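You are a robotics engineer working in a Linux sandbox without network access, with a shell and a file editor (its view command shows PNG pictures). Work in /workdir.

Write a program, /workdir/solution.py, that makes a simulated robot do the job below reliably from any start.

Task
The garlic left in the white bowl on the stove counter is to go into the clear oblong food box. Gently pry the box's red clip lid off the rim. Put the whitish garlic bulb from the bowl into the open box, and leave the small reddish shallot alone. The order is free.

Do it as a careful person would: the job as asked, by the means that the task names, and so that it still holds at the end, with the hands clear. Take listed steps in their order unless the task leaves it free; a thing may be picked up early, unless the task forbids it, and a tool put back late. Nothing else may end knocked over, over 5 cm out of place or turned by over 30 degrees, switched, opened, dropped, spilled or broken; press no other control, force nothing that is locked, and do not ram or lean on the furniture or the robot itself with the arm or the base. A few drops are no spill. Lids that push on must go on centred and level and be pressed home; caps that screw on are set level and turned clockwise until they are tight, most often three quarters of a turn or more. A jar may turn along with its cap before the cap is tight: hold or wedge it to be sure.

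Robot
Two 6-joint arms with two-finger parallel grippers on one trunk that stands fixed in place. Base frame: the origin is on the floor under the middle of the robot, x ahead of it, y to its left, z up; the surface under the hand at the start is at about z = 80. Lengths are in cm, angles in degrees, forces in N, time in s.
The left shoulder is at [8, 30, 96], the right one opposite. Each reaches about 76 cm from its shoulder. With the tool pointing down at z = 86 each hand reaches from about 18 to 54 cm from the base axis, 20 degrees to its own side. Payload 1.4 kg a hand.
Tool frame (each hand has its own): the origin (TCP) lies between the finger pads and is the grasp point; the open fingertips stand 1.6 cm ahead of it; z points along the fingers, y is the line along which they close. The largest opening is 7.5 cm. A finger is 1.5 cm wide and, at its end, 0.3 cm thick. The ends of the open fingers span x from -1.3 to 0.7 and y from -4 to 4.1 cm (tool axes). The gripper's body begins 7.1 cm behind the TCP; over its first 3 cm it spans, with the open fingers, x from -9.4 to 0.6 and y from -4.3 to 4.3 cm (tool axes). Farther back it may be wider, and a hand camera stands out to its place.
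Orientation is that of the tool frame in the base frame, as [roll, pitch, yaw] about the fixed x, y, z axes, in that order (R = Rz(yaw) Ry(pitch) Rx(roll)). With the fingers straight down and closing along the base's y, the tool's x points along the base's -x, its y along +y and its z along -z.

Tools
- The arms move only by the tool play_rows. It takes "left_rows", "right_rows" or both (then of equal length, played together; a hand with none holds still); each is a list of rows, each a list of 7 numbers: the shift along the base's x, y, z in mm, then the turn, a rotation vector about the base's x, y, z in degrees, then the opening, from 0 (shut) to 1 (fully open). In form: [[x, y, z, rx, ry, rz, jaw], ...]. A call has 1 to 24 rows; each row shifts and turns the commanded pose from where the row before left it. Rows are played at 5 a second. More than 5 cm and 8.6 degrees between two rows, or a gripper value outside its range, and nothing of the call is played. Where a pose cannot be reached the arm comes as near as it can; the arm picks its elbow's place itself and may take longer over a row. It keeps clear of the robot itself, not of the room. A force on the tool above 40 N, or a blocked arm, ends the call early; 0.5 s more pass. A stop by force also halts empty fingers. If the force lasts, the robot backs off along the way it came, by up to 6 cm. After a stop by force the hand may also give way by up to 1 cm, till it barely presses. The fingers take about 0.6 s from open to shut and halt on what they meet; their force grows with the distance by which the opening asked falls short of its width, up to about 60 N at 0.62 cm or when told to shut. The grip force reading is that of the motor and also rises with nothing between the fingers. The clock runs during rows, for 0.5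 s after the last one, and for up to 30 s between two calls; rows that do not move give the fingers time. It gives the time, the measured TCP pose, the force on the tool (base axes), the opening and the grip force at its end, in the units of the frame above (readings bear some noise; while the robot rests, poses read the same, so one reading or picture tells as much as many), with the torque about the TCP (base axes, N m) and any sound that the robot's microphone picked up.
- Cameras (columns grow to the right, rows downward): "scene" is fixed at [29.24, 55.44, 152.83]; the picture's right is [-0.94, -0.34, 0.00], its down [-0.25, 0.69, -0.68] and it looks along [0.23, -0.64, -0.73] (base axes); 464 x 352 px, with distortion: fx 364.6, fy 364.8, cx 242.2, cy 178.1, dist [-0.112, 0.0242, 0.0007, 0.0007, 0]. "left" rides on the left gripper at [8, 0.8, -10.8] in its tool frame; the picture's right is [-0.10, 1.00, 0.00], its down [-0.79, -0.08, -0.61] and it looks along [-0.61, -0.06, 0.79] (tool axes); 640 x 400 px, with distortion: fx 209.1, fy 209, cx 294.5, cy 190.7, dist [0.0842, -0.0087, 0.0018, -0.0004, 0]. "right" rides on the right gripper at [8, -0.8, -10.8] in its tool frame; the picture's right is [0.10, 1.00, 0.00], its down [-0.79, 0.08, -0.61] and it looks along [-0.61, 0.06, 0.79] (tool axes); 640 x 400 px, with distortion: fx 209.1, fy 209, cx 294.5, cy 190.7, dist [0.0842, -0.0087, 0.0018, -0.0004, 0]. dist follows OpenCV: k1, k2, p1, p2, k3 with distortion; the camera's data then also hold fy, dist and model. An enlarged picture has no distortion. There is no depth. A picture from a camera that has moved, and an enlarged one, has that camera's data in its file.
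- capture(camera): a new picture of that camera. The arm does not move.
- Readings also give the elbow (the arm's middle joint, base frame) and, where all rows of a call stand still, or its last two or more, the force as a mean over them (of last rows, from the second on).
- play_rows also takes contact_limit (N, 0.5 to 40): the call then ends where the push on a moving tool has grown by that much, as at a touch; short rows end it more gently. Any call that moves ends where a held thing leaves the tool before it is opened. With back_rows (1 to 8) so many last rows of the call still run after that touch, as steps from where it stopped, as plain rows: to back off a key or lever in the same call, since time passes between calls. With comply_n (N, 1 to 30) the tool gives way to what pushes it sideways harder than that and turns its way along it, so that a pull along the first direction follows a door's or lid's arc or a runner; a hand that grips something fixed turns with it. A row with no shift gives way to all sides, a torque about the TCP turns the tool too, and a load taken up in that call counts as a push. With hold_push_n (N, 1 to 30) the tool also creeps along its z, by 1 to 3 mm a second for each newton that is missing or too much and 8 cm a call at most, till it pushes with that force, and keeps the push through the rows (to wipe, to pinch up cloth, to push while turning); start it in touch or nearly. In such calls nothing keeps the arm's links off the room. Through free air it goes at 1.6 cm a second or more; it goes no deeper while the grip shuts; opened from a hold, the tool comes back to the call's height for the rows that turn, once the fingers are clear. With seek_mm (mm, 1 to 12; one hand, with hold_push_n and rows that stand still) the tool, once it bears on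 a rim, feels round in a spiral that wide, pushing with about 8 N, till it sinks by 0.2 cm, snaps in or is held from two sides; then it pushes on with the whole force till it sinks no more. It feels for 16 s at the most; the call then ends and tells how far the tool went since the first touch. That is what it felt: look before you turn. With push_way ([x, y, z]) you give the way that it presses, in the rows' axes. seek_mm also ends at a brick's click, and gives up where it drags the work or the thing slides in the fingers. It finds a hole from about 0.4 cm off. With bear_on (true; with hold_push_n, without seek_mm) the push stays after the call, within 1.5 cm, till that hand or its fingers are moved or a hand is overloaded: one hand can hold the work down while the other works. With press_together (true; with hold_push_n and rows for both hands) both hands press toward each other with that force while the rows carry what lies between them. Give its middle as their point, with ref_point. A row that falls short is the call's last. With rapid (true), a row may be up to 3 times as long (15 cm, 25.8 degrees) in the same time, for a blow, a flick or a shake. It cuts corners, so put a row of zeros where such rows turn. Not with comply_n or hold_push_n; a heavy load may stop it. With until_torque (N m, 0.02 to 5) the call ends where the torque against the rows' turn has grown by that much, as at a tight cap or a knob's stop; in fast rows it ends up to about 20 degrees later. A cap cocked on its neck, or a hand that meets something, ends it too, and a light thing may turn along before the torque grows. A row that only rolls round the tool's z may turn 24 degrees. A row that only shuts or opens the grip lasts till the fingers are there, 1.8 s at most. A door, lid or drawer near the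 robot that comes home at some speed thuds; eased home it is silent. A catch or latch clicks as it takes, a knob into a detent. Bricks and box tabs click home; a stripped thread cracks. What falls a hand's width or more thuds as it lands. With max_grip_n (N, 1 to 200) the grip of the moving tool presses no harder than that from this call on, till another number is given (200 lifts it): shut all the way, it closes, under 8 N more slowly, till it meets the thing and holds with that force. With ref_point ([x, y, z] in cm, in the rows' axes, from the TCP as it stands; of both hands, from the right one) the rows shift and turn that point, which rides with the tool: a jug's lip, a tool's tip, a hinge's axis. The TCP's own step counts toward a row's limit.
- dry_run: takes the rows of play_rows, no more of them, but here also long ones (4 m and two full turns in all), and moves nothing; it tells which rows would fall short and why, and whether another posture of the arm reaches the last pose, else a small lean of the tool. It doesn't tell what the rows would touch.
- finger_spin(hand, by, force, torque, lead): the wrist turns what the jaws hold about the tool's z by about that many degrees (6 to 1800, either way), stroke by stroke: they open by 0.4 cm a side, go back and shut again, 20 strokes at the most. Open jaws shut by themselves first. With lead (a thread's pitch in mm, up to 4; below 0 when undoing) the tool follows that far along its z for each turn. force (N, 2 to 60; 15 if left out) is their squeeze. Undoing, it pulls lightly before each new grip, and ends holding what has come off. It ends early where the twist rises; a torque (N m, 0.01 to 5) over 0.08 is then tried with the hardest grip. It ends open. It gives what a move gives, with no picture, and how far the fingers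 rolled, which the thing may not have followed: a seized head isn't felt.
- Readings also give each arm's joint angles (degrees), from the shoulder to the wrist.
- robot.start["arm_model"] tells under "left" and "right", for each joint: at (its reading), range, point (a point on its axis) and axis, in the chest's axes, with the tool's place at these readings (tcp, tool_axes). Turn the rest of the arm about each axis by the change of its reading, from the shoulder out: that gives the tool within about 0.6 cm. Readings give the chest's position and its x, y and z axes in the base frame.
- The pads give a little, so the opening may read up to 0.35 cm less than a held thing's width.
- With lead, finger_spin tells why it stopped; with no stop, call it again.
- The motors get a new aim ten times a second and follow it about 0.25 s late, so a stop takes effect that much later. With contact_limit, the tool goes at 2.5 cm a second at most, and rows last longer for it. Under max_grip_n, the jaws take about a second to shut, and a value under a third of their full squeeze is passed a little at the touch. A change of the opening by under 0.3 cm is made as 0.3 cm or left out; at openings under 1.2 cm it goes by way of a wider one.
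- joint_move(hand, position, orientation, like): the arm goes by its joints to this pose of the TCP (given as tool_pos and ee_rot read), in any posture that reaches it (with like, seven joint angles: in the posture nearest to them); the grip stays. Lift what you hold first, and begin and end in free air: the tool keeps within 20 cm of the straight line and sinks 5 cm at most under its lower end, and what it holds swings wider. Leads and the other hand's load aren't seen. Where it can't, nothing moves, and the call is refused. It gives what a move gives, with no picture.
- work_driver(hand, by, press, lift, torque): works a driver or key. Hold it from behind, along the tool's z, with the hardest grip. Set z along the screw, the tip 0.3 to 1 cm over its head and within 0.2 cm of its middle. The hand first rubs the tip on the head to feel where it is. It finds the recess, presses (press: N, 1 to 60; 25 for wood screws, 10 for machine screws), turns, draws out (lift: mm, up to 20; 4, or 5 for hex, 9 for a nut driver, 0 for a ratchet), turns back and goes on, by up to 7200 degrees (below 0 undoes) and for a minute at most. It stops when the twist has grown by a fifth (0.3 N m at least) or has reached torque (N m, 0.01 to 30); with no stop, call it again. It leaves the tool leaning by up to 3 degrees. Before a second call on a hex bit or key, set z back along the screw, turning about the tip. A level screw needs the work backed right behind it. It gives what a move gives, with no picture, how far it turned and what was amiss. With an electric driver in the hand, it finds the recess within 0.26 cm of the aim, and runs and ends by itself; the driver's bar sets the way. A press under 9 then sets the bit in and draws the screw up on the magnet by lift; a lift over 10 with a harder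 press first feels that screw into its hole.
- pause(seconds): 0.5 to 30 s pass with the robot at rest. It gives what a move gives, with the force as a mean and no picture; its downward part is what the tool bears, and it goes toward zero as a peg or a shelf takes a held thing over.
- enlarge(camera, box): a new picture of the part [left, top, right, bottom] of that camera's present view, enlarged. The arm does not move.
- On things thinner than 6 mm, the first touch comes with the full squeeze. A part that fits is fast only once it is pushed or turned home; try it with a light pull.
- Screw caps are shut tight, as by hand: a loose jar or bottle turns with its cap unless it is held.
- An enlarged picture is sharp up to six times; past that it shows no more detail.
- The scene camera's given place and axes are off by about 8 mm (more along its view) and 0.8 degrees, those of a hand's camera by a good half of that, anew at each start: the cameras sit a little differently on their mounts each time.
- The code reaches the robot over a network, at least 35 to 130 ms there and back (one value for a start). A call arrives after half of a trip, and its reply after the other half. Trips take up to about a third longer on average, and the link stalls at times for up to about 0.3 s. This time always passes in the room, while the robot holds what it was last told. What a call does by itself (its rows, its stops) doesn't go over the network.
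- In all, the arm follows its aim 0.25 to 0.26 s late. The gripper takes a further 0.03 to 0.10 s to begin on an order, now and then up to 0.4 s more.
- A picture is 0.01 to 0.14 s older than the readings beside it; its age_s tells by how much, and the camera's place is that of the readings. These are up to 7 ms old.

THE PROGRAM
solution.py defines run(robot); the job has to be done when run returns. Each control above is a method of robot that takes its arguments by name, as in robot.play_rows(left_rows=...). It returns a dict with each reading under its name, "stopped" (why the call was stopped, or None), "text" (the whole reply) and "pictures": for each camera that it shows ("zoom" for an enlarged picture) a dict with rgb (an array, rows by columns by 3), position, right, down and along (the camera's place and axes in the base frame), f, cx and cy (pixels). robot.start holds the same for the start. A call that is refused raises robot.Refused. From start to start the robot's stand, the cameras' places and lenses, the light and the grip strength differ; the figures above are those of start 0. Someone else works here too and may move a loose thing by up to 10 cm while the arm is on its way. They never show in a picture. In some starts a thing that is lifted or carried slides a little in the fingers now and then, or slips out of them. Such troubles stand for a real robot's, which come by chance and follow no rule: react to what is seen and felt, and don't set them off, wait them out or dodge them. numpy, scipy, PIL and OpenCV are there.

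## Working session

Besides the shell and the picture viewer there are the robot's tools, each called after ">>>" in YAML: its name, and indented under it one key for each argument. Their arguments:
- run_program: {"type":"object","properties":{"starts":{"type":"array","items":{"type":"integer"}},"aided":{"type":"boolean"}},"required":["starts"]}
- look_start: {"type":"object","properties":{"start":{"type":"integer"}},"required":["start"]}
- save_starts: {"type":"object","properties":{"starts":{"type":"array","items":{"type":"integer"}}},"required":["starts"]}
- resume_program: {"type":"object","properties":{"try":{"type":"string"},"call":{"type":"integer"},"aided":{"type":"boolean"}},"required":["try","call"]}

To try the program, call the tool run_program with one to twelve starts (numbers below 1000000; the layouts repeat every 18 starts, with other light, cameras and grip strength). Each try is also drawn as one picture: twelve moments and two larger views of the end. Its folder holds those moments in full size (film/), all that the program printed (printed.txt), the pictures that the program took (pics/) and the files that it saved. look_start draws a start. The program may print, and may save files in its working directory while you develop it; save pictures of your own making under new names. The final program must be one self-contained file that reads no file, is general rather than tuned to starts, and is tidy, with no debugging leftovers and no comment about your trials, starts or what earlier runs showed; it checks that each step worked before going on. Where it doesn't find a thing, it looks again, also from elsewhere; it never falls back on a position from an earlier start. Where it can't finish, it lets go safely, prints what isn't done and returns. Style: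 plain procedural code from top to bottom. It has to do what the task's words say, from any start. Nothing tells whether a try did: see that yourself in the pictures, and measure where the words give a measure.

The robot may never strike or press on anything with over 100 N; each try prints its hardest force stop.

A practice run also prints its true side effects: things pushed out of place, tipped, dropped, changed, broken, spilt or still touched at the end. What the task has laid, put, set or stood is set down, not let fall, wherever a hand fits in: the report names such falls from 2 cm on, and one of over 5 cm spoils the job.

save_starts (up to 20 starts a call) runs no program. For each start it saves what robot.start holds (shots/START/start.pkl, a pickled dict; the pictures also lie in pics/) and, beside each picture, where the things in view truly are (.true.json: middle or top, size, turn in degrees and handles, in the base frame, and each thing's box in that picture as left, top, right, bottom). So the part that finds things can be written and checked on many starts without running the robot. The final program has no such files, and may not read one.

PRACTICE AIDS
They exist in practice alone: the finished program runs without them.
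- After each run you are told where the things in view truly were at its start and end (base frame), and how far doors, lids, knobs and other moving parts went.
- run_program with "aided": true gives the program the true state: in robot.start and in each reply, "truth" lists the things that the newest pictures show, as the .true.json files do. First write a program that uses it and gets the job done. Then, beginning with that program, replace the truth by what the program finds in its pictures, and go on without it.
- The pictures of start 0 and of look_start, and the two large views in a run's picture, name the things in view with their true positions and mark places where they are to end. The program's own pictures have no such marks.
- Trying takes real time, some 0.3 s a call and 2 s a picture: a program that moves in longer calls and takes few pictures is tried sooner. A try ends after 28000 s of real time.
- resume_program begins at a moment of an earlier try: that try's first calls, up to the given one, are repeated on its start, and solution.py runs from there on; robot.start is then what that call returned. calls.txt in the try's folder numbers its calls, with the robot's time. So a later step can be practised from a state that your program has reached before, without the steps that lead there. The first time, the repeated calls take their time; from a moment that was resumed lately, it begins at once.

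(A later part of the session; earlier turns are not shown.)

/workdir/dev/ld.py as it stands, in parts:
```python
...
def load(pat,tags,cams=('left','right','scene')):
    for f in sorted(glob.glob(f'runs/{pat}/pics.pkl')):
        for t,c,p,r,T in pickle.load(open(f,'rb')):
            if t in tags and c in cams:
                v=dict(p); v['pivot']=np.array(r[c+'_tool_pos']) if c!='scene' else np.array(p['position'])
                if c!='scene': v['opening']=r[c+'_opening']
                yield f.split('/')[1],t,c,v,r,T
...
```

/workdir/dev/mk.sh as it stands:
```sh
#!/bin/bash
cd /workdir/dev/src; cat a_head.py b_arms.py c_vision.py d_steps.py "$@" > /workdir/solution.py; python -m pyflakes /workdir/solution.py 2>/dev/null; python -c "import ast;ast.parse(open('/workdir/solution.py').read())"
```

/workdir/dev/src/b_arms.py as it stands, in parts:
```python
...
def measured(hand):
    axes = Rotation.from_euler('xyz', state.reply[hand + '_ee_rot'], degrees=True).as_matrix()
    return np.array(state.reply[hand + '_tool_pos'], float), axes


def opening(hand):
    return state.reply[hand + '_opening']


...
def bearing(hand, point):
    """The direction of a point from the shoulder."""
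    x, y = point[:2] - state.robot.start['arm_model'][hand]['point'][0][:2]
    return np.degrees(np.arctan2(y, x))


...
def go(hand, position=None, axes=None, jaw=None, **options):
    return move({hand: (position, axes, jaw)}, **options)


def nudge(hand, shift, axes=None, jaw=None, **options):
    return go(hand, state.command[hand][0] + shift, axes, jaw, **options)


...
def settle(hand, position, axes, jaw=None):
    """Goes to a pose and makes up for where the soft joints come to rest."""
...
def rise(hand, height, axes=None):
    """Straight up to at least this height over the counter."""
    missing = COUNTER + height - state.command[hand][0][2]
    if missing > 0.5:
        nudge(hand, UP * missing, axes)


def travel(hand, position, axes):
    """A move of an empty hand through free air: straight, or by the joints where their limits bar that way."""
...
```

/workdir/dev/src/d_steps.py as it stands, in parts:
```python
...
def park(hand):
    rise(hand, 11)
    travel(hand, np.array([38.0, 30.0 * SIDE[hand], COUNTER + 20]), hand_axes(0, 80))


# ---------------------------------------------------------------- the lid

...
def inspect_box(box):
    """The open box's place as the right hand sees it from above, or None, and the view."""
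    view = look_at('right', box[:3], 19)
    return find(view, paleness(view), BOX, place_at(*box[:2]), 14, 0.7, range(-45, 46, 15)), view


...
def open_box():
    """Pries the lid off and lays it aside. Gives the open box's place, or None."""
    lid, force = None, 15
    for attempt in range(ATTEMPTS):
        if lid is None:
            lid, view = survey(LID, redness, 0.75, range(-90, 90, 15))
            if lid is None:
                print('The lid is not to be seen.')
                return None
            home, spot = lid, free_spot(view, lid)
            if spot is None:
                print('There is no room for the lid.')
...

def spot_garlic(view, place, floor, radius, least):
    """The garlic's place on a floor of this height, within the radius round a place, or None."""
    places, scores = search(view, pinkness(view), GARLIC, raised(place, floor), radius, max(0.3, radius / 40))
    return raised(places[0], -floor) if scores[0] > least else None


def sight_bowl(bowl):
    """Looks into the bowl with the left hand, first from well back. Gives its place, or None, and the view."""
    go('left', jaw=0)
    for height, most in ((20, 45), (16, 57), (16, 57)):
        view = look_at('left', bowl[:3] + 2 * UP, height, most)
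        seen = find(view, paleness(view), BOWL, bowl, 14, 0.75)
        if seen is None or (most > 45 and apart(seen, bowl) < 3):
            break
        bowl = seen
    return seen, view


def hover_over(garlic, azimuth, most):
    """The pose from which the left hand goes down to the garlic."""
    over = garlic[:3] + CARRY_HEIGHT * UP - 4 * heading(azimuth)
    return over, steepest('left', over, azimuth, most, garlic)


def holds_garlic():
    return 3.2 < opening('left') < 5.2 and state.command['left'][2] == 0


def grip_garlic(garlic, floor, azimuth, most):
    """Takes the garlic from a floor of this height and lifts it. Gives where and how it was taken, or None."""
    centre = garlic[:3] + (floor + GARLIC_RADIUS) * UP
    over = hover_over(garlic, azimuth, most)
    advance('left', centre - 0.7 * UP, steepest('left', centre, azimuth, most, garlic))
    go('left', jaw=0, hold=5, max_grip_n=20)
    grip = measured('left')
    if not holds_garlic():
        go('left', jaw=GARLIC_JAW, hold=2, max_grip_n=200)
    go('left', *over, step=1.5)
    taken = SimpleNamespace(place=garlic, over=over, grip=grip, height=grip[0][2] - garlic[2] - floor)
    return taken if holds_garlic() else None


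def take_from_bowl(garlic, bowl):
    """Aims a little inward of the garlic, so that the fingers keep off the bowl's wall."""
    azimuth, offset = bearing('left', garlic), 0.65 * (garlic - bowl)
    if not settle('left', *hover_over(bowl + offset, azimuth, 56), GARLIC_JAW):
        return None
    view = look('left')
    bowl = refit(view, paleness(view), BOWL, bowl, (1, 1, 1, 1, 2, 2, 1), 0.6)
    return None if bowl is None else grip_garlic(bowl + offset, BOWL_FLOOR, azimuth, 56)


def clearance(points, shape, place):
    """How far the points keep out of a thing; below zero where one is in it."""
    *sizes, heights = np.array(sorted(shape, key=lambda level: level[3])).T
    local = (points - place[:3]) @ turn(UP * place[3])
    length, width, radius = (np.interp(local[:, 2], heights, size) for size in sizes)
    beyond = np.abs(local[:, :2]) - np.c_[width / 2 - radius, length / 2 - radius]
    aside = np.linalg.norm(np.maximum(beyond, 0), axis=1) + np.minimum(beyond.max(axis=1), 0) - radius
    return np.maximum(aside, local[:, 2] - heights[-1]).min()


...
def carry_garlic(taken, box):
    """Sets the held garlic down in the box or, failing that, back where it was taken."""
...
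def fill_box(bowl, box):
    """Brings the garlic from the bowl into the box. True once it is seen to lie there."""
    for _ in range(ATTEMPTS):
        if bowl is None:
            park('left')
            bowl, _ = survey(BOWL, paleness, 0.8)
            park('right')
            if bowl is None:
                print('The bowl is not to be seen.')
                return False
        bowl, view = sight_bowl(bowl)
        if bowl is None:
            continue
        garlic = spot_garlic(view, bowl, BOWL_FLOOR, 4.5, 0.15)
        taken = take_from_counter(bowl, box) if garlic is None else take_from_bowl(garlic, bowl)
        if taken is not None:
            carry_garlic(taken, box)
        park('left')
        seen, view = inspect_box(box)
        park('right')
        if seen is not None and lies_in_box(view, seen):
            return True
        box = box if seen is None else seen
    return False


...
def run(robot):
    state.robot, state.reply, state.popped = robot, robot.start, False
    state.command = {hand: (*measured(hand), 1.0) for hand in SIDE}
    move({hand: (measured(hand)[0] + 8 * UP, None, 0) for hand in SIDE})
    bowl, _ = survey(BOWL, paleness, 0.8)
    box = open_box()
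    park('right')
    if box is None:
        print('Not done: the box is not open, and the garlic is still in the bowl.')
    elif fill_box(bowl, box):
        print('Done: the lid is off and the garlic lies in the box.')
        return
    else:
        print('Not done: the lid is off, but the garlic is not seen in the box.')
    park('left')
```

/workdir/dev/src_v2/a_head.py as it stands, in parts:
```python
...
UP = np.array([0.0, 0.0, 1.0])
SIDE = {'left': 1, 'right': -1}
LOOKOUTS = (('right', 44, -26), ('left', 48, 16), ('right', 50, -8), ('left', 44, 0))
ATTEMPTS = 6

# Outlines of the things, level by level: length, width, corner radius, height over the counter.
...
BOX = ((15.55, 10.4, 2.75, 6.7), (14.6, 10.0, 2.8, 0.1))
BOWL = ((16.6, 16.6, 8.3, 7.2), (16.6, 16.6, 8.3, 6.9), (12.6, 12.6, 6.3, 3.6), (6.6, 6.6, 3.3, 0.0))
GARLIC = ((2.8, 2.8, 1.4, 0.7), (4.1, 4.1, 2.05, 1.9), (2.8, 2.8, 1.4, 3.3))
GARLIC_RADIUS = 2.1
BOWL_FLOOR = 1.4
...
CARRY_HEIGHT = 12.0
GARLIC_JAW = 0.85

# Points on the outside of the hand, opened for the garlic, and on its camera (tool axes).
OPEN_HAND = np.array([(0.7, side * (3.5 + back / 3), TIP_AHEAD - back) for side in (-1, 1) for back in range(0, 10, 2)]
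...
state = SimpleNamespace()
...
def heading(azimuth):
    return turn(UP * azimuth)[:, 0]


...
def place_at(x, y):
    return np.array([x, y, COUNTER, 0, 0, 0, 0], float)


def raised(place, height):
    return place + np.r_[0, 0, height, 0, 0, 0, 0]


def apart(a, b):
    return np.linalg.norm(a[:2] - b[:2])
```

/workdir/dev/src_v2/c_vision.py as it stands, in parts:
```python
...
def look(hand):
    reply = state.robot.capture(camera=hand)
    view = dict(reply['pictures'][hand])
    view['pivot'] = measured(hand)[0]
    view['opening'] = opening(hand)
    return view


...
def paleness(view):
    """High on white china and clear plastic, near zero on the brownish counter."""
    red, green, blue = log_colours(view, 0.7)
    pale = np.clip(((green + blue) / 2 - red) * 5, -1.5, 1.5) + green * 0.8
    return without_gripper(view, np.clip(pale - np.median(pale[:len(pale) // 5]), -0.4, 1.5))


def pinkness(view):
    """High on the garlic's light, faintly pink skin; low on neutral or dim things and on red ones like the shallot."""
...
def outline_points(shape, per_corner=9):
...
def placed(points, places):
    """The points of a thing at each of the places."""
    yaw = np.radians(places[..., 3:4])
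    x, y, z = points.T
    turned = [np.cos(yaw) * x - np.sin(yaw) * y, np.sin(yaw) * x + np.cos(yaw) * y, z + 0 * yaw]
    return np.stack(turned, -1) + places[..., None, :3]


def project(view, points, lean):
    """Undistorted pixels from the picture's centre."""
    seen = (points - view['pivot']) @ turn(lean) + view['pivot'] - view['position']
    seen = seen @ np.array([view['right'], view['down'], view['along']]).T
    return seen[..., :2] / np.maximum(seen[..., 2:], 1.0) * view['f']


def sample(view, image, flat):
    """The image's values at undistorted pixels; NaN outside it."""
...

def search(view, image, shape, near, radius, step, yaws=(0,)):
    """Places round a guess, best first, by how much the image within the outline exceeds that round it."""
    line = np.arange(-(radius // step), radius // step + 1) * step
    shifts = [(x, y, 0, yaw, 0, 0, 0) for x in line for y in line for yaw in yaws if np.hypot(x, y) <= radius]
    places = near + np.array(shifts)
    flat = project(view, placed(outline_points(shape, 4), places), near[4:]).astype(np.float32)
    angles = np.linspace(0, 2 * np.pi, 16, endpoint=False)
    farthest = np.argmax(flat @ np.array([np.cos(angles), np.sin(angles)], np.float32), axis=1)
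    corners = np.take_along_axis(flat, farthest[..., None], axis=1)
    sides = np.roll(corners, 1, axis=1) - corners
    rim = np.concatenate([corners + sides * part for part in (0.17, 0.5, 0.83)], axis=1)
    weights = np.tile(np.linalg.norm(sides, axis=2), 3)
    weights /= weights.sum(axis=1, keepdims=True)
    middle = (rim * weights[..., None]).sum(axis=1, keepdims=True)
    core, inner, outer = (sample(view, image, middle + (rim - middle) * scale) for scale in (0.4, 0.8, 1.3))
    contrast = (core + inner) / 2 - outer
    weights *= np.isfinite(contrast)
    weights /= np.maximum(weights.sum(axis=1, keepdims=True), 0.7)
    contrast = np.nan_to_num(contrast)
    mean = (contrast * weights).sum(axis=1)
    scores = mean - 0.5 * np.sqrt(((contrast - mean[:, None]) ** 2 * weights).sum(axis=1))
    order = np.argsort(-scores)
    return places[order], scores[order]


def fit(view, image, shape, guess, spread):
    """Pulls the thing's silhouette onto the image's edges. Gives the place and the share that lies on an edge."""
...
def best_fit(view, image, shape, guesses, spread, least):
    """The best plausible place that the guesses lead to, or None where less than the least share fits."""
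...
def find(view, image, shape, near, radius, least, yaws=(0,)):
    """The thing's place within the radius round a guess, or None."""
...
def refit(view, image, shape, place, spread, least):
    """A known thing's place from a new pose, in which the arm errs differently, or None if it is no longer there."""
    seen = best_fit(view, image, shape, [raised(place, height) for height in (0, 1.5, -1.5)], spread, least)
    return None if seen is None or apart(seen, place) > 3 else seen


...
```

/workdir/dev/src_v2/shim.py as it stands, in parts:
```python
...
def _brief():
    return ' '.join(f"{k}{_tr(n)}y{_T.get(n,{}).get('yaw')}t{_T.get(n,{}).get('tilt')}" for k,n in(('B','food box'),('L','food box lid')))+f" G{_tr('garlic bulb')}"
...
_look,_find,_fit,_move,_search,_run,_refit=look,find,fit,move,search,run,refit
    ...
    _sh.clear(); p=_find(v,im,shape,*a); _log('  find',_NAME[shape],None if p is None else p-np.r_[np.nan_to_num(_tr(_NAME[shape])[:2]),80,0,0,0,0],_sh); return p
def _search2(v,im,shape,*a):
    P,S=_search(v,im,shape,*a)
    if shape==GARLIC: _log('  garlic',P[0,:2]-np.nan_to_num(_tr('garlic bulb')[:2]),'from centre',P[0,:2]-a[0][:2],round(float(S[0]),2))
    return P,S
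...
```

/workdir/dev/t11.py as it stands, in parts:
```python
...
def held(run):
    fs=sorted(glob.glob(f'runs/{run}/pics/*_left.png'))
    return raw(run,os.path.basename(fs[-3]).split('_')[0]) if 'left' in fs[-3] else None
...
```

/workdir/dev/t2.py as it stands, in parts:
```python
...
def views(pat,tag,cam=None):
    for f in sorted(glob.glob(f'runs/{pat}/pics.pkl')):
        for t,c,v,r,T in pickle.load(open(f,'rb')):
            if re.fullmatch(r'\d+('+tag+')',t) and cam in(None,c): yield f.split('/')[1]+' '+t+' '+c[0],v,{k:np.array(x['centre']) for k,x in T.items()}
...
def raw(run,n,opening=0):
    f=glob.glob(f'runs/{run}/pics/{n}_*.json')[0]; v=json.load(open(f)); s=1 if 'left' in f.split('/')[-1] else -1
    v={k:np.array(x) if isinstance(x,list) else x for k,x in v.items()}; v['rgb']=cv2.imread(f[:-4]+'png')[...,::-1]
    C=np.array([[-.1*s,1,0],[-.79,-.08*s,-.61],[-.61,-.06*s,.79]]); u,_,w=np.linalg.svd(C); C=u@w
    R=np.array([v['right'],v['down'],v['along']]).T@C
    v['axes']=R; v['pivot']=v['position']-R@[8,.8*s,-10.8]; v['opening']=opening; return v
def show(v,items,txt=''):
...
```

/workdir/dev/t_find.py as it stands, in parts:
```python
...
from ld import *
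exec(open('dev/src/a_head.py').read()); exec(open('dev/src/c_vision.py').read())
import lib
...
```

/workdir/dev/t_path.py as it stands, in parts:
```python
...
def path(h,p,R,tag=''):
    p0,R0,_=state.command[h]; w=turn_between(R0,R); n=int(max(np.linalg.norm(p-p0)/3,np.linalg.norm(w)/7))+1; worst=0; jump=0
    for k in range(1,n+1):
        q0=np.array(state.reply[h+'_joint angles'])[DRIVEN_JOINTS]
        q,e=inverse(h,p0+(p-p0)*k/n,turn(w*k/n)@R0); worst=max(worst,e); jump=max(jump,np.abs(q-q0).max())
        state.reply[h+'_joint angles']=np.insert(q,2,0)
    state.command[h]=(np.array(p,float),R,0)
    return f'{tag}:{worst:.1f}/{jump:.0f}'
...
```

View /workdir/pics/a.png

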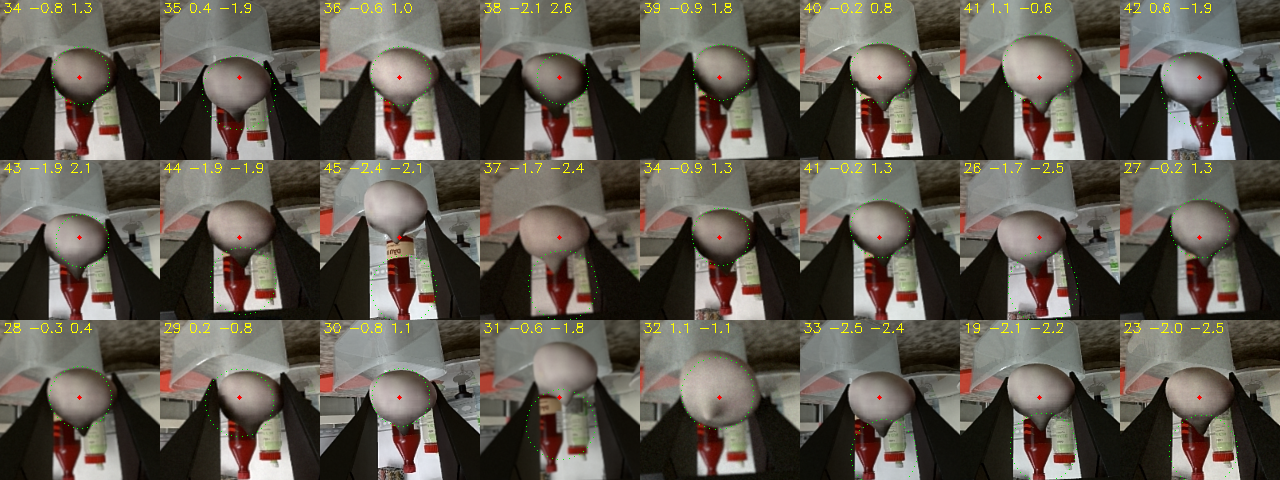

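```bash
cd /workdir; cat > dev/src/refill.py <<'E'

def _run(robot):
    state.robot, state.reply, state.popped = robot, robot.start, True
    print([k for k in robot.start if 'model' in k or 'chest' in k], robot.start.get('stopped'), robot.start.get('left_opening'), _brief())
    state.command = {hand: (*measured(hand), opening(hand) / 7.5) for hand in SIDE}
    globals()['ATTEMPTS'] = 3
    park('left'); b, _ = inspect_box(place_at(49, -9)); park('right')
    print(fill_box(place_at(*(b[:2] + [17, 17.4])), b))
E
dev/mk.sh shim.py refill.py; sed -n '44,75p' runs/033_start34/calls.txt | awk '{printf "%s %s %s | ",$1,$2,substr($4,1,1)}'; echo;  sed -n '44,60p' runs/033_start41/calls.txt | awk '{printf "%s %s %s | ",$1,$2,substr($4,1,1)}'
```

```text
44 62.6 p | 45 62.8 c | 46 64.4 p | 47 64.7 c | 48 66.2 p | 49 67.0 p | 50 67.2 c | 51 70.4 p | 52 73.8 p | 53 75.9 p | 54 78.6 p | 55 78.7 c | 56 81.7 p | 57 81.8 c | 58 84.5 p | 59 84.7 c | 60 87.1 p | 61 87.3 c | 62 89.8 p | 63 89.9 c | 64 92.4 p | 65 92.5 c | 66 95.8 p | 67 98.5 p | 68 99.9 p | 69 102.0 p | 70 105.0 p | 71 107.4 p | 72 107.5 c | 73 109.8 p | 74 111.1 p | 75 113.2 p | 
44 59.7 p | 45 59.8 c | 46 61.3 p | 47 61.3 c | 48 62.7 p | 49 63.4 p | 50 63.5 c | 51 66.6 p | 52 70.0 p | 53 72.5 p | 54 73.2 p | 55 76.2 p | 56 78.4 p | 57 78.7 c | 58 80.7 p | 59 81.5 p | 60 83.5 p | 
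```

>>> resume_program:
  try: "033_start37"
  call: 51
  aided: true

```text
start 37: the program ran to its end; ended at 163 s after 52 calls; force stops 0; side effects: none; picture: runs/035_start37/film.png
truly, at the start (base frame, cm): food box middle [46.5, -11.0, 83.4], turned -90.0 degrees; garlic bulb middle [63.5, 6.4, 83.5], turned -90.0 degrees; shallot middle [42.5, 25.0, 81.7], turned -90.0 degrees; tomato sauce bottle middle [58.0, 31.2, 91.8], turned -90.0 degrees; food box lid middle [46.5, -11.0, 86.6], turned -90.0 degrees; sugar jar middle [63.0, 20.5, 90.7], turned -90.0 degrees; annatto oil bottle middle [66.0, -33.5, 91.8], turned -90.0 degrees; sugar jar lid middle [63.0, 20.5, 100.5], turned -90.0 degrees; stock powder jar middle [69.0, 35.8, 91.2], turned -90.0 degrees; pan lid middle [66.5, -13.6, 85.6], turned -90.0 degrees; brown plate middle [66.5, -13.6, 81.7], turned -90.0 degrees; stock powder jar lid middle [69.0, 35.8, 101.5], turned -90.0 degrees; serving bowl middle [63.5, 6.4, 83.6], turned -90.0 degrees; hob right zone button middle [60.0, 64.0, 86.0], slid to -0.0 (shut 0.0, open 0.2); salt jar middle [81.0, -39.3, 89.9], turned -90.0 degrees; cooking wine bottle middle [83.0, 36.5, 92.3], turned -90.0 degrees
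truly, at the end (base frame, cm): food box middle [46.9, -11.3, 83.4], turned -94.0 degrees; garlic bulb middle [60.6, 6.8, 83.5], turned -113.0 degrees; shallot middle [42.5, 25.0, 81.7], turned -90.0 degrees; food box lid middle [47.6, -34.2, 80.5], turned -123.0 degrees; tomato sauce bottle middle [58.0, 31.2, 91.8], turned -90.0 degrees; sugar jar lid middle [62.9, 20.5, 100.5], turned -92.0 degrees; sugar jar middle [62.9, 20.5, 90.7], turned -92.0 degrees; annatto oil bottle middle [66.0, -33.5, 91.8], turned -90.0 degrees; stock powder jar lid middle [69.0, 35.8, 101.5], turned -90.0 degrees; stock powder jar middle [69.0, 35.8, 91.2], turned -90.0 degrees; pan lid middle [66.5, -13.6, 85.6], turned -90.0 degrees; brown plate middle [66.5, -13.6, 81.7], turned -90.0 degrees; serving bowl middle [63.5, 6.2, 83.6], turned -91.0 degrees; salt jar lid middle [81.0, -39.3, 99.0], turned -90.0 degrees
truly, parts that move: hob right zone button slides from 0 (shut) to 2 (open) mm: -0 at the start, -0 to -0 on the way, -0 at the end
['chest position', 'chest axes', 'arm_model'] stopped in row 6 (left hand): the held thing left the tool; the commanded pose is now the measured one 2.42 B[ 46.9 -11.3  83.4]y-94.0t0 L[ 47.6 -34.2  80.5]y-123.0t0 G[61.8  7.  83.5]
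False
t 163.0 looks 13
```

```bash
cd /workdir; grep -E 'garlic|serving bowl|take_from' runs/035_start37/log.txt | grep -v '^look' | sed -e 's/ B\[.*G\[/ G[/' | cut -c1-120 | head -34; python - <<'E'
import cv2,numpy as np
a=cv2.imread('runs/033_start37/film/06_97s.png'); b=cv2.imread('runs/033_start37/film/04_69s.png'); print(a.shape)
cv2.imwrite('pics/a.png',np.hstack([b,a]))
E
```

```text
  find serving bowl [ 0.8 -0.7 -0.5  2.4 -1.9 -1.1 -0. ] [0.97]
  find serving bowl [ 1.2 -0.6 -0.6 -0.2 -1.9 -1.3 -0. ] [0.99]
  garlic [ 2.1 -0.9] from centre [-0.9  0.3] 0.33
90.2 take_from_bowl l[59.9  7.6 91. ] o6.34 F[-9.8  4.4 -2.2]  G[61.8  7.  83.5] 
91.0 take_from_bowl l[60.6  7.6 91.3] o6.34 F[-13.7   5.4  -3.2]  G[61.8  7.  83.5] 
  fit serving bowl [ 1.4 -0.8 -0.6 -0.  -2.5 -2.6 -0.2] d [ 0.3 -0.3  0. ] [0.94]
94.3 grip_garlic l[64.7  5.7 82.9] o6.34 F[-8.2  3.2  0.6]  G[61.8  7.  83.5] 
99.1 grip_garlic l[65.2  5.5 82.7] o0.0 F[-2.1  0.8  0.9]  G[61.   6.9 83.5] 
100.8 grip_garlic l[65.2  5.7 82.7] o6.34 F[-1.4  0.1  0.1]  G[61.   6.8 83.5] 
102.8 grip_garlic l[60.7  7.4 89.7] o6.34 F[ 0.5  0.  -1.7]  G[61.   6.9 83.5] 
  garlic [-20.3 -23.3] from centre [-5.7 -4.5] 0.14
  find serving bowl [ 0.8 -0.7 -0.5  0.2 -2.2 -1.1 -0. ] [0.96]
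  find serving bowl [ 1.2 -0.6 -0.6 -0.6 -1.8 -1.4  0. ] [0.99]
  garlic [ 2.3 -0.9] from centre [-1.5  0.3] 0.28
117.0 take_from_bowl l[60.   7.3 91.3] o6.41 F[-0.8  0.1  1.5]  G[61.   6.9 83.5] 
  fit serving bowl [ 1.3 -0.8 -0.6 -0.3 -2.5 -2.6 -0.2] d [ 0.1 -0.3 -0. ] [0.98]
120.4 grip_garlic l[64.1  5.7 82.7] o6.41 F[ 1.9 -1.2  1.8]  G[61.   6.8 83.5] 
125.3 grip_garlic l[64.7  5.5 82.8] o0.0 F[-1.2  1.   1.7]  G[60.7  6.8 83.5] 
127.0 grip_garlic l[64.4  5.5 82.7] o6.41 F[-4.5  1.6  1.2]  G[60.7  6.8 83.5] 
129.0 grip_garlic l[60.1  7.2 89.6] o6.41 F[ 1.4 -0.2 -2.7]  G[60.7  6.8 83.5] 
  garlic [-20.  -23.2] from centre [-5.7 -4.5] 0.1
  find serving bowl [ 0.9 -0.7 -0.5  0.8 -2.1 -1.2 -0. ] [0.97]
  find serving bowl [ 1.2 -0.6 -0.6 -2.  -1.8 -1.3  0. ] [0.99]
  garlic [ 2.5 -0.9] from centre [-1.5  0.3] 0.27
143.1 take_from_bowl l[59.9  7.3 91.1] o6.41 F[-10.6   5.2  -1.3]  G[60.7  6.8 83.5] 
143.9 take_from_bowl l[60.2  7.4 91.4] o6.41 F[-6.9  2.7  0.1]  G[60.7  6.8 83.5] 
  fit serving bowl [ 1.4 -0.9 -0.6 -1.8 -2.3 -2.4 -0.1] d [ 0.2 -0.2 -0. ] [0.97]
147.2 grip_garlic l[63.9  5.5 82.6] o6.38 F[-10.7   4.8   1.1]  G[60.7  6.8 83.5] 
151.9 grip_garlic l[64.6  5.3 82.8] o0.07 F[-2.3  2.   1.1]  G[60.6  6.8 83.5] 
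153.5 grip_garlic l[64.4  5.4 82.7] o6.36 F[-3.8  2.6  1.1]  G[60.6  6.7 83.5] 
155.5 grip_garlic l[60.3  7.  89.7] o6.36 F[ 3.3 -1.4 -0.7]  G[60.6  6.8 83.5] 
  garlic [ -8.2 -23.2] from centre [ 6.  -4.5] 0.08
(400, 640, 3)
```

View /workdir/pics/a.png

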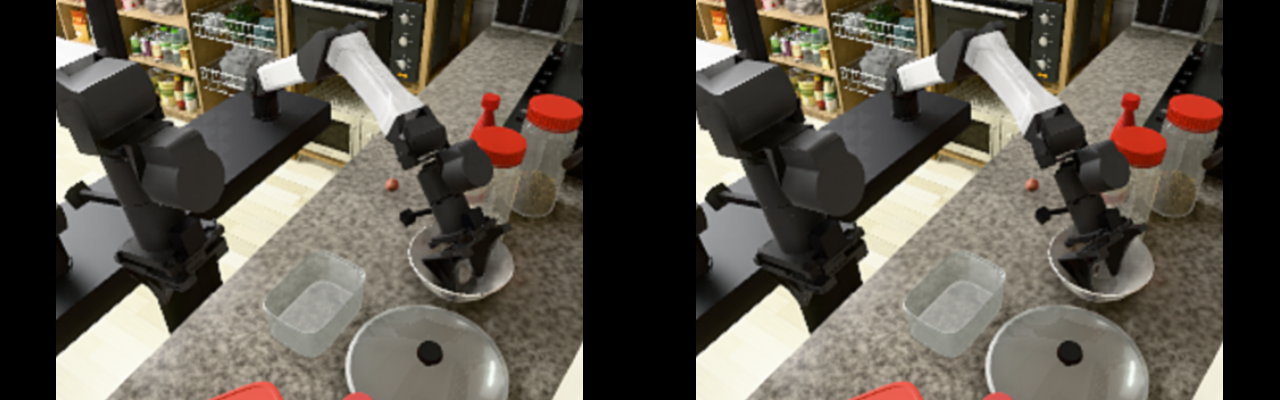

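```bash
cd /workdir; cat > dev/t12.py <<'E'
import sys; sys.path.insert(0,'dev')
from t2 import *
exec(open('dev/src/d_steps.py').read())
D=[]
for pat in sys.argv[1:]:
  for name,v,T in views(pat,'sight_bowl|take_from_bowl','left'):
    if 'serving bowl' not in T: continue
    off=T['garlic bulb']-T['serving bowl']
    if np.hypot(*off[:2])>5: continue
    b=find(v,paleness(v),BOWL,place_at(*T['serving bowl'][:2]),6,.7)
    if b is None: continue
    D.append((name,v,b,off[:2]))
pickle.dump(D,open('dev/t12.pkl','wb')); print(len(D),[(n,o) for n,v,b,o in D if np.hypot(*o)>.5])
E
python dev/t12.py '035*' '034*' '032*' '027*' '028*' '025*' '026*' | tr -d '\n' | sed 's/array//g' | cut -c1-1500
cat > dev/t13.py <<'E'
import sys; sys.path.insert(0,'dev')
from t2 import *
D=pickle.load(open('dev/t12.pkl','rb'))
def tile(v,b,off,img=None,est=None):
    g=np.indices(v['rgb'].shape[:2]).astype(float); im=v['rgb'][...,::-1].copy() if img is None else cv2.cvtColor(np.uint8(np.clip(np.nan_to_num(img)*150+90,0,255)),cv2.COLOR_GRAY2BGR)
    p=raised(b,1.4)+np.r_[off,0,0,0,0,0]; fl=project(v,placed(outline_points(GARLIC),p),p[4:]); u,w=sample(v,g[1],fl),sample(v,g[0],fl)
    cu,cw=int(np.nanmean(u)),int(np.nanmean(w)); im=cv2.copyMakeBorder(im,40,40,40,40,0)[cw:cw+80,cu:cu+80]; im=cv2.resize(im,None,fx=2,fy=2,interpolation=cv2.INTER_CUBIC)
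    pts=np.int32(np.c_[u-cu+40.25,w-cw+40.25]*2); 
    for q in cv2.convexHull(pts)[:,0]: cv2.circle(im,tuple(map(int,q)),0,(0,255,0),-1)
    return im
if __name__=='__main__':
    S=[D[i] for i in (0,1,2,4,7,10,13,16)]
    cv2.imwrite('pics/a.png',np.vstack([np.hstack([tile(v,b,o) for n,v,b,o in S]),np.hstack([tile(v,b,o,pinkness(v)) for n,v,b,o in S])]))
E
python dev/t13.py
```

```text
56 [('035_start37 1sight_bowl l', ([-1.8,  0.6])), ('035_start37 2sight_bowl l', ([-1.8,  0.6])), ('035_start37 3take_from_bowl l', ([-1.8,  0.6])), ('035_start37 5sight_bowl l', ([-2.6,  0.6])), ('035_start37 6sight_bowl l', ([-2.6,  0.6])), ('035_start37 7take_from_bowl l', ([-2.6,  0.6])), ('035_start37 9sight_bowl l', ([-2.8,  0.6])), ('035_start37 10sight_bowl l', ([-2.8,  0.6])), ('035_start37 11take_from_bowl l', ([-2.8,  0.6])), ('028_start18 17sight_bowl l', ([-2.3,  1.1])), ('028_start18 18sight_bowl l', ([-2.3,  1.1])), ('028_start18 24sight_bowl l', ([-2.3,  1.1])), ('028_start18 25sight_bowl l', ([-2.3,  1.1])), ('028_start18 26take_from_bowl l', ([-2.3,  1.1]))]
```

View /workdir/pics/a.png

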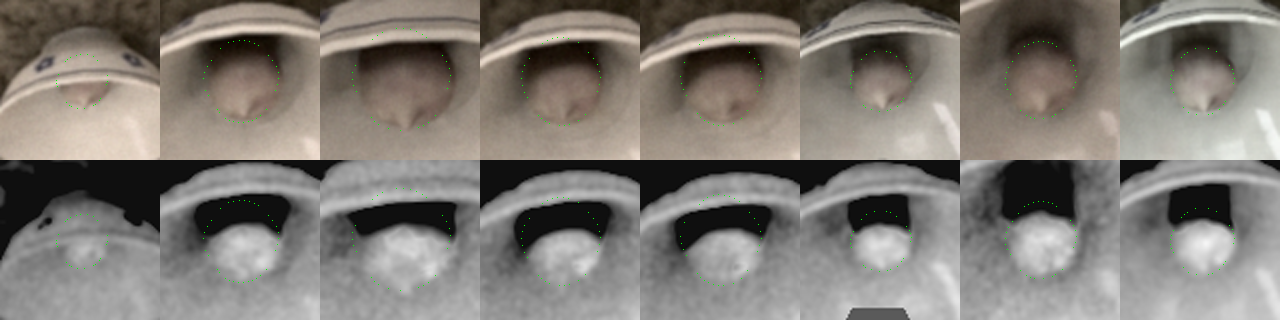

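```bash
cd /workdir; python - <<'E'
p='dev/src/c_vision.py'; s=open(p).read()
s=s.replace("def search(view, image, shape, near, radius, step, yaws=(0,)):","def search(view, image, shape, near, radius, step, yaws=(0,), far_side=False):")
s=s.replace("""    core, inner, outer = (sample(""","""    if far_side:
        weights *= rim[..., 1] > middle[..., 1]
        weights /= weights.sum(axis=1, keepdims=True)
    core, inner, outer = (sample(""")
open(p,'w').write(s)
E
cat > dev/t14.py <<'E'
import sys; sys.path.insert(0,'dev')
from t2 import *
D=pickle.load(open('dev/t12.pkl','rb')); out=[]
for n,v,b,o in D:
    im=pinkness(v); P,S=search(v,im,GARLIC,raised(b,1.4),4.5,.3)
    Q,R=search(v,im,GARLIC,P[0],1.8,.2,far_side=True)
    if S[0]>.15: out.append(f"{n[9:11]}{'H' if 'take' in n else 's'} {o[0]:.1f}: {P[0,0]-b[0]-o[0]:.1f}>{Q[0,0]-b[0]-o[0]:.1f},{Q[0,1]-b[1]-o[1]:.1f} ({R[0]:.2f})")
    else: out.append(f"{n[9:11]}{'H' if 'take' in n else 's'} {o[0]:.1f}: none {S[0]:.2f}")
print(' | '.join(out))
E
python dev/t14.py; grep -E 'food box \[|food box None|set_garlic' runs/034_start34/log.txt | grep -v ^look | sed -e 's/ B\[.*G\[/ G[/' | cut -c1-130; ls runs/033_start34/pics/*left.png | sed 's/.*pics.//;s/_left.png//' | tr '\n' ' '
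```

```text
37s -1.8: none 0.15 | 37s -1.8: 0.9>-0.3,0.5 (0.35) | 37H -1.8: 1.5>-0.1,0.3 (0.28) | 37s -2.6: none 0.13 | 37s -2.6: 1.1>-0.1,0.3 (0.28) | 37H -2.6: none 0.13 | 37s -2.8: none 0.14 | 37s -2.8: 1.3>-0.1,0.3 (0.24) | 37H -2.8: none 0.09 | 34s 0.0: none 0.13 | 34s 0.0: 0.0>-0.6,0.2 (0.36) | 34H 0.0: 0.3>-0.7,0.3 (0.41) | 37s 0.0: none 0.14 | 37s 0.0: 0.0>-0.6,0.6 (0.43) | 37H 0.0: 0.6>-0.6,0.5 (0.34) | 41s 0.0: none 0.15 | 41s 0.0: 0.0>-0.6,0.6 (0.42) | 41H 0.0: 0.6>-0.4,0.3 (0.37) | 19s 0.0: 0.6>-0.4,0.3 (0.25) | 19s 0.0: 0.0>-0.6,0.6 (0.40) | 19H 0.0: 0.3>-0.3,0.3 (0.38) | 23s 0.0: none 0.12 | 23s 0.0: 0.3>-0.7,0.4 (0.40) | 23H 0.0: 0.6>-0.2,0.3 (0.31) | 31s 0.0: 0.9>-0.5,0.3 (0.23) | 31s 0.0: 0.0>-0.6,0.4 (0.42) | 31H 0.0: 0.6>-0.6,0.3 (0.38) | 20s 0.0: none 0.13 | 20s 0.0: 0.0>-0.6,0.4 (0.36) | 20H 0.0: 0.6>-0.4,0.3 (0.33) | 21s 0.0: none 0.14 | 21s 0.0: 0.0>-0.6,0.4 (0.37) | 21H 0.0: 0.6>-0.6,0.5 (0.38) | 18s 0.0: none 0.14 | 18s 0.0: 0.3>-0.7,0.4 (0.35) | 18H 0.0: 0.9>-0.3,0.3 (0.33) | 18s -2.3: none 0.15 | 18s -2.3: none 0.11 | 18s -2.3: none 0.14 | 18s -2.3: 2.0>0.4,0.4 (0.13) | 18H -2.3: none 0.12 | 19s 0.0: none 0.15 | 19s 0.0: 0.0>-0.6,0.6 (0.44) | 19H 0.0: 0.3>-0.5,0.5 (0.40) | 23s 0.0: none 0.14 | 23s 0.0: 0.3>-0.7,0.6 (0.40) | 23H 0.0: 0.6>-0.4,0.3 (0.32) | 21s 0.0: none 0.12 | 21s 0.0: 0.0>-0.8,0.4 (0.39) | 21H 0.0: 0.6>-0.4,0.4 (0.39) | 22s 0.0: 0.9>-0.5,0.3 (0.25) | 22s 0.0: 0.0>-0.8,0.6 (0.40) | 22H 0.0: 0.3>-0.5,0.3 (0.38) | 24s 0.0: none 0.14 | 24s 0.0: 0.0>-0.6,0.4 (0.41) | 24H 0.0: 2.1>0.5,-0.1 (0.27)
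  find food box [ 0.1  0.3  0.4  1.9 -1.9  1.4 -0. ] [1.0]
  find food box [-0.1  0.2  1.6  6.8  4.1  1.8 -0. ] [0.95]
80.8 set_garlic_down l[ 51.6 -10.3  93.1] o4.06 F[-9.1 10.3 -2.6]  G[53.  -9.1 91.9] 
  fit food box [ 0.3 -0.7  1.   5.5  6.4  2.6  0.1] d [ 0.5 -1.  -0.6] [0.33, 0.2, 0.61]
82.2 set_garlic_down l[ 52.3 -11.3  91.8] o4.06 F[-11.4  13.   -3. ]  G[ 53.6 -10.   90.5] 
84.9 set_garlic_down l[ 52.4 -11.7  83.8] o4.06 F[-8.6  7.4  2. ]  G[ 53.7 -10.5  82.6] 
  find food box [ 0.1  0.5  0.5  2.  -1.5  1.  -0. ] [1.0]
000 019 022 055 057 060 067 070 072 075 077 080 094 096 100 106 109 111 113 116 118 131 133 137 143 145 147 150 152 154 167 169 172 178 180 182 185 187 189 202 204 207 213 215 
```

```bash
cd /workdir; cat > dev/t15.py <<'E'
import sys; sys.path.insert(0,'dev')
from t2 import *
from t13 import tile
import os
D=pickle.load(open('dev/t12.pkl','rb'))
if not os.path.exists('dev/t15.pkl'):
    N=[]
    for pat in '031_start22','028*','025*','027*','026*':
      for name,v,T in views(pat,'sight_bowl','left'):
        if 'serving bowl' in T and np.hypot(*(T['garlic bulb']-T['serving bowl'])[:2])>8:
            b=find(v,paleness(v),BOWL,place_at(*T['serving bowl'][:2]),6,.7)
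            if b is not None: N.append((name,v,b,None))
    pickle.dump(N,open('dev/t15.pkl','wb'))
N=pickle.load(open('dev/t15.pkl','rb')); out=[]
for n,v,b,o in [d for d in D if np.hypot(*d[3])>.5]+D[9:21]+N:
    Q,R=search(v,pinkness(v),GARLIC,raised(b,1.4),4.5,.3,far_side=True)
    out.append(f"{n[9:11]}{'H' if 'take' in n else 's'} "+('EMPTY' if o is None else f"{o[0]:.1f}: {Q[0,0]-b[0]-o[0]:.1f},{Q[0,1]-b[1]-o[1]:.1f}")+f" ({R[0]:.2f})")
print(' | '.join(out))
S=[d for d in D if d[0].startswith('028_start18') and np.hypot(*d[3])>.5]
cv2.imwrite('pics/a.png',np.vstack([np.hstack([tile(v,b,o) for n,v,b,o in S]),np.hstack([tile(v,b,o,pinkness(v)) for n,v,b,o in S])]))
E
python dev/t15.py
```

```text
37s -1.8: -0.3,0.3 (0.15) | 37s -1.8: -0.3,0.3 (0.34) | 37H -1.8: 0.0,0.3 (0.27) | 37s -2.6: 0.2,-0.0 (0.09) | 37s -2.6: -0.1,0.3 (0.28) | 37H -2.6: 0.2,-0.0 (0.17) | 37s -2.8: 0.1,0.0 (0.06) | 37s -2.8: 0.1,0.3 (0.23) | 37H -2.8: 0.1,0.3 (0.15) | 18s -2.3: -0.4,-0.2 (0.08) | 18s -2.3: -0.1,0.4 (0.19) | 18s -2.3: -0.1,-0.2 (0.09) | 18s -2.3: -0.1,0.4 (0.21) | 18H -2.3: -0.1,0.1 (0.15) | 34s 0.0: -0.3,0.3 (0.25) | 34s 0.0: -0.6,0.3 (0.36) | 34H 0.0: -0.6,0.3 (0.42) | 37s 0.0: -0.3,0.3 (0.23) | 37s 0.0: -0.6,0.6 (0.43) | 37H 0.0: -0.6,0.3 (0.34) | 41s 0.0: -0.3,0.3 (0.25) | 41s 0.0: -0.6,0.6 (0.42) | 41H 0.0: -0.3,0.3 (0.36) | 19s 0.0: -0.3,0.3 (0.25) | 19s 0.0: -0.6,0.6 (0.40) | 19H 0.0: -0.3,0.3 (0.38) | 22s EMPTY (0.03) | 22s EMPTY (0.05) | 22s EMPTY (0.02) | 22s EMPTY (0.05) | 21s EMPTY (0.06) | 21s EMPTY (0.07) | 22s EMPTY (0.02) | 22s EMPTY (0.05) | 24s EMPTY (0.01) | 24s EMPTY (0.05) | 24s EMPTY (-0.01) | 24s EMPTY (0.05) | 24s EMPTY (0.01) | 24s EMPTY (0.05) | 24s EMPTY (0.01) | 24s EMPTY (0.05) | 24s EMPTY (0.01) | 24s EMPTY (0.05)
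```

View /workdir/pics/a.png

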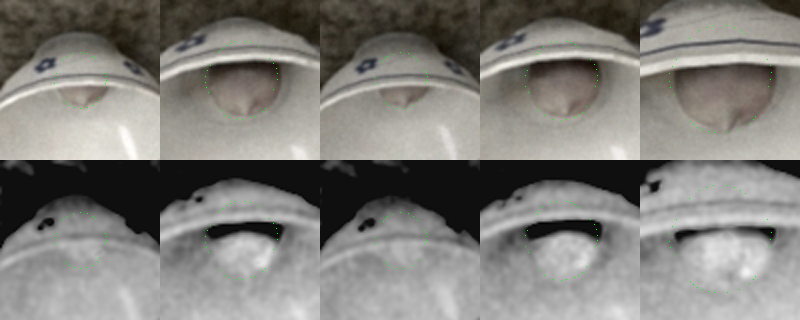

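```bash
cd /workdir; cat > dev/t16.py <<'E'
import sys; sys.path.insert(0,'dev')
from t2 import *
ims=[]; T=np.array([51.2,-10.2,80,0,0,0,0])
for a,b in (('067','070'),('072','075'),('106','109'),('143','145')):
    v=raw('033_start34',a,4.06); w=raw('033_start34',b,4.06)
    p=find(v,paleness(v),BOX,np.array([51.2,-10.2,81.6,0,3.5,2.4,0]),14,.7,range(-45,46,15))
    if p is None: print(a,None); continue
    im=paleness(w)
    q=refit(w,im,BOX,p,(1.5,1.5,.5,4,1,1,1),.45); r=find(w,im,BOX,p,5,.45,(-8,0,8))
    print(a,p-T,'refit',None if q is None else q-T,'find',None if r is None else (r-T,round(fit(w,im,BOX,r,(1,1,1,1,1,1,1))[1],2)))
    if len(ims)<2: ims+=[show(v,[(BOX,p)])[0:520,270:910],show(w,[(BOX,p),(BOX,r)])[0:520,270:910]]
cv2.imwrite('pics/a.png',np.hstack(ims))
E
python dev/t16.py
```

```text
067 [-0.4  0.   1.6  4.3  4.1  2.1 -0.1] refit None find (array([-0.5, -2.1,  3.6,  4.2,  7.3,  4.1, -0.2]), np.float64(0.7))
072 [-0.1 -0.3  1.6  4.2  2.3  1.9 -0.1] refit [ 0.2 -1.4  1.8  4.3  5.9  3.  -0. ] find (array([-0. , -1. ,  1.6,  2.9,  7.8,  5.5, -0. ]), np.float64(0.6))
106 [-0.6  0.2  1.5  4.6  5.   2.3 -0.1] refit None find (array([-0.8, -1.6,  2.4,  3.8,  6.1,  2.6, -0.2]), np.float64(0.7))
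143 [-0.5  0.   1.7  4.7  4.1  1.9 -0.1] refit None find (array([-1. , -1.6,  2.2,  4.5,  6. ,  2.7,  0.1]), np.float64(0.64))
```

View /workdir/pics/a.png

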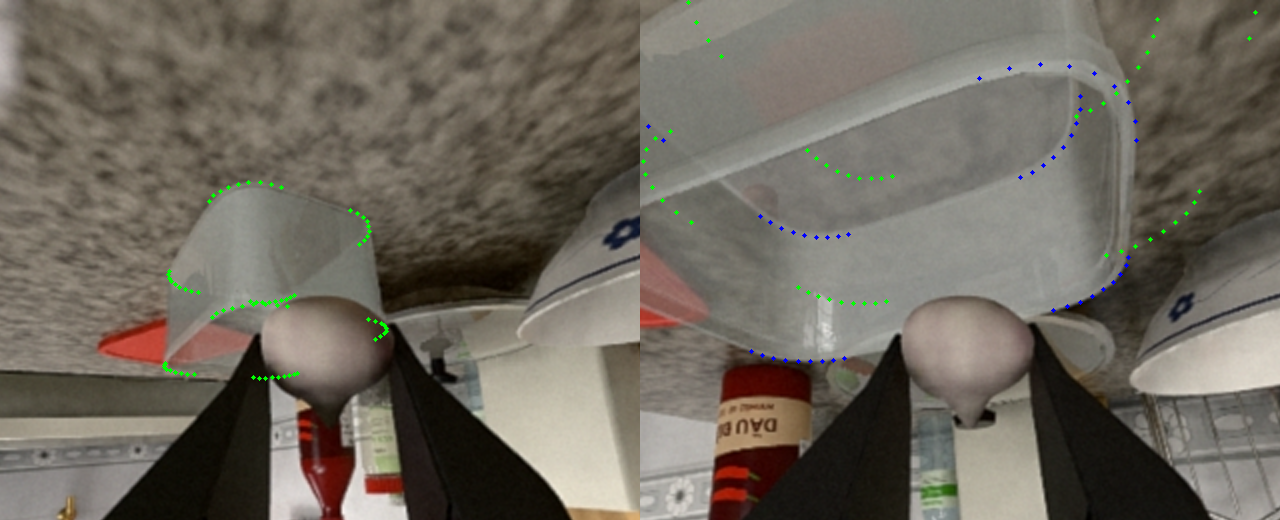

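```bash
cd /workdir; python - <<'E'
p='dev/src/c_vision.py'; s=open(p).read()
s=s.replace("""    seen = best_fit(view, image, shape, [raised(place, height) for height in (0, 1.5, -1.5)], spread, least)
""","""    nearby = search(view, image, shape, place, 3, 0.75)[0][0]
    guesses = [raised(start, height) for start in (place, nearby) for height in (0, 1.5, -1.5)]
    seen = best_fit(view, image, shape, guesses, spread, least)
""")
s=s.replace("apart(seen, place) > 3 else seen","apart(seen, place) > 3.5 else seen")
old=s[s.index("    weights /= weights.sum(axis=1, keepdims=True)\n    middle"):s.index("    core, inner, outer =")]
new="""    middle = (rim * weights[..., None]).sum(axis=1, keepdims=True) / weights.sum(axis=1)[:, None, None]
    if far_side:
        weights *= rim[..., 1] > middle[..., 1]
    weights /= weights.sum(axis=1, keepdims=True)
"""
s=s.replace(old,new)
s=s.replace('''    """Places round a guess, best first, by how much the image within the outline exceeds that round it."""''',
'''    """Places round a guess, best first, by how much the image within the outline (or its far half) stands out."""''')
open(p,'w').write(s)

p='dev/src/a_head.py'; s=open(p).read()
s=s.replace("GARLIC_JAW = 0.85\n","GARLIC_JAW = 0.85\nAIM_SHIFTS = (0.0, -0.9, 0.7)  # along the reach, taken in turn after each grip that closes on nothing\n")
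open(p,'w').write(s)

p='dev/src/d_steps.py'; s=open(p).read()
s=s.replace("""    rise(hand, 11)
    travel(hand, np.array([38.0""","""    rise(hand, 11)
    position = state.command[hand][0]
    if position[0] > 53:  # out from between the jars before going sideways
        nudge(hand, (50 - position[0]) * heading(bearing(hand, position)))
    travel(hand, np.array([38.0""")
old=s[s.index("def spot_garlic("):s.index("def sight_bowl(")]
new='''def spot_garlic(view, place, floor, radius, least, far_side=False):
    """The garlic's place on a floor of this height, within the radius round a place, or None."""
    step = max(0.3, radius / 40)
    places, scores = search(view, pinkness(view), GARLIC, raised(place, floor), radius, step, far_side=far_side)
    return raised(places[0], -floor) if scores[0] > least else None


def spot_in_bowl(view, bowl):
    """The bowl's rim and shadow hide the garlic's near side, so its far edge has to tell where it lies."""
    return spot_garlic(view, bowl, BOWL_FLOOR, 4.5, 0.11, far_side=True)


'''
s=s.replace(old,new)
s=s.replace("""    centre = garlic[:3] + (floor + GARLIC_RADIUS) * UP
    over =""","""    shift = AIM_SHIFTS[state.misses % len(AIM_SHIFTS)] * heading(azimuth)
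    centre = garlic[:3] + (floor + GARLIC_RADIUS) * UP + shift
    over =""")
s=s.replace("""    if not holds_garlic():
        go('left', jaw=GARLIC_JAW, hold=2""","""    if not holds_garlic():
        state.misses += 1
        go('left', jaw=GARLIC_JAW, hold=2""")
old=s[s.index("def take_from_bowl("):s.index("def clearance(")]
new='''def aim_in_bowl(offset, bowl):
    """A little inward of a garlic at this offset, so that the fingers keep off the bowl's side and far walls."""
    outward = heading(bearing('left', bowl))
    nearer = min(offset[:3] @ outward, 0) * outward
    return bowl + 0.65 * offset + np.r_[0.4 * nearer, 0, 0, 0, 0]


def take_from_bowl(garlic, bowl):
    azimuth, offset = bearing('left', garlic), garlic - bowl
    if not settle('left', *hover_over(aim_in_bowl(offset, bowl), azimuth, 56), GARLIC_JAW):
        return None
    view = look('left')
    bowl = refit(view, paleness(view), BOWL, bowl, (1, 1, 1, 1, 2, 2, 1), 0.6)
    if bowl is None:
        return None
    garlic = spot_in_bowl(view, bowl)
    return grip_garlic(aim_in_bowl(offset if garlic is None else garlic - bowl, bowl), BOWL_FLOOR, azimuth, 56)


'''
s=s.replace(old,new)
s=s.replace("garlic = spot_garlic(view, bowl, BOWL_FLOOR, 4.5, 0.15)","garlic = spot_in_bowl(view, bowl)")
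s=s.replace("""        if taken is not None:
            carry_garlic(taken, box)
""","""        if taken is not None:
            carry_garlic(taken, box)
        elif garlic is not None:
            continue
""")
s=s.replace("state.robot, state.reply, state.popped = robot, robot.start, False","state.robot, state.reply, state.popped, state.misses = robot, robot.start, False, 0")
s=s.replace("""    for _ in range(ATTEMPTS):
        if bowl is None:""","""    for _ in range(GARLIC_ATTEMPTS):
        if bowl is None:""").replace("for attempt in range(ATTEMPTS)","for attempt in range(LID_ATTEMPTS)")
open(p,'w').write(s)
p='dev/src/a_head.py'; s=open(p).read()
s=s.replace("ATTEMPTS = 6\n","LID_ATTEMPTS = 6\nGARLIC_ATTEMPTS = 9\n"); open(p,'w').write(s)
p='dev/src/shim.py'; s=open(p).read()
s=s.replace("def _search2(v,im,shape,*a):\n    P,S=_search(v,im,shape,*a)","def _search2(v,im,shape,*a,**k):\n    P,S=_search(v,im,shape,*a,**k)"); open(p,'w').write(s)
p='dev/src/refill.py'; s=open(p).read()
s=s.replace("globals()['ATTEMPTS'] = 3","state.misses = 0").replace("    print([k for","    #print([k for"); open(p,'w').write(s)
E
python dev/t16.py | cut -c1-100; cat dev/src/drop.py; dev/mk.sh shim.py refill.py
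```

```text
067 [-0.4  0.   1.6  4.3  4.1  2.1 -0.1] refit [-0.4 -2.1  3.7  4.5  7.   3.  -0. ] find (array([-0.
072 [-0.1 -0.3  1.6  4.2  2.3  1.9 -0.1] refit [ 0.2 -1.4  1.8  4.3  5.9  3.  -0. ] find (array([-0.
106 [-0.6  0.2  1.5  4.6  5.   2.3 -0.1] refit [-0.8 -1.7  2.4  4.1  6.   2.4  0. ] find (array([-0.
143 [-0.5  0.   1.7  4.7  4.1  1.9 -0.1] refit [-1.  -1.6  2.2  4.5  5.8  2.4 -0. ] find (array([-1.

# ======== dev: let go of the garlic once on the way, to practise the recovery
_move3=move; _drop={}
def _move4(g,*a,**k):
    w=_who()
    if 'plan' not in _drop:
        rng=np.random.default_rng(int(abs(state.robot.start['pictures']['scene']['position'][0])*1000))
        _drop['plan']=PLAN(rng); print('plan',_drop['plan'])
    if not _drop.get('done') and w==_drop['plan'][0] and 'left' in g and g['left'][0] is not None and holds_garlic():
        _drop['done']=True; f=_drop['plan'][1]; p0,R0,_=state.command['left']; p,R,_=g['left']
        _move3({'left':(p0+(p-p0)*f,turn(turn_between(R0,R)*f)@R0,0)},*a,**k)
        _move3({'left':(None,None,.8)},hold=2); _move3({'left':(None,None,0)},hold=2,max_grip_n=200); print('dropped at',_brief()); return False
    return _move3(g,*a,**k)
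move=_move4
def PLAN(rng): return ('sight_box',round(rng.uniform(.15,.6),2)) if rng.random()<.5 else ('set_garlic_down',round(rng.uniform(.2,.5),2))
```

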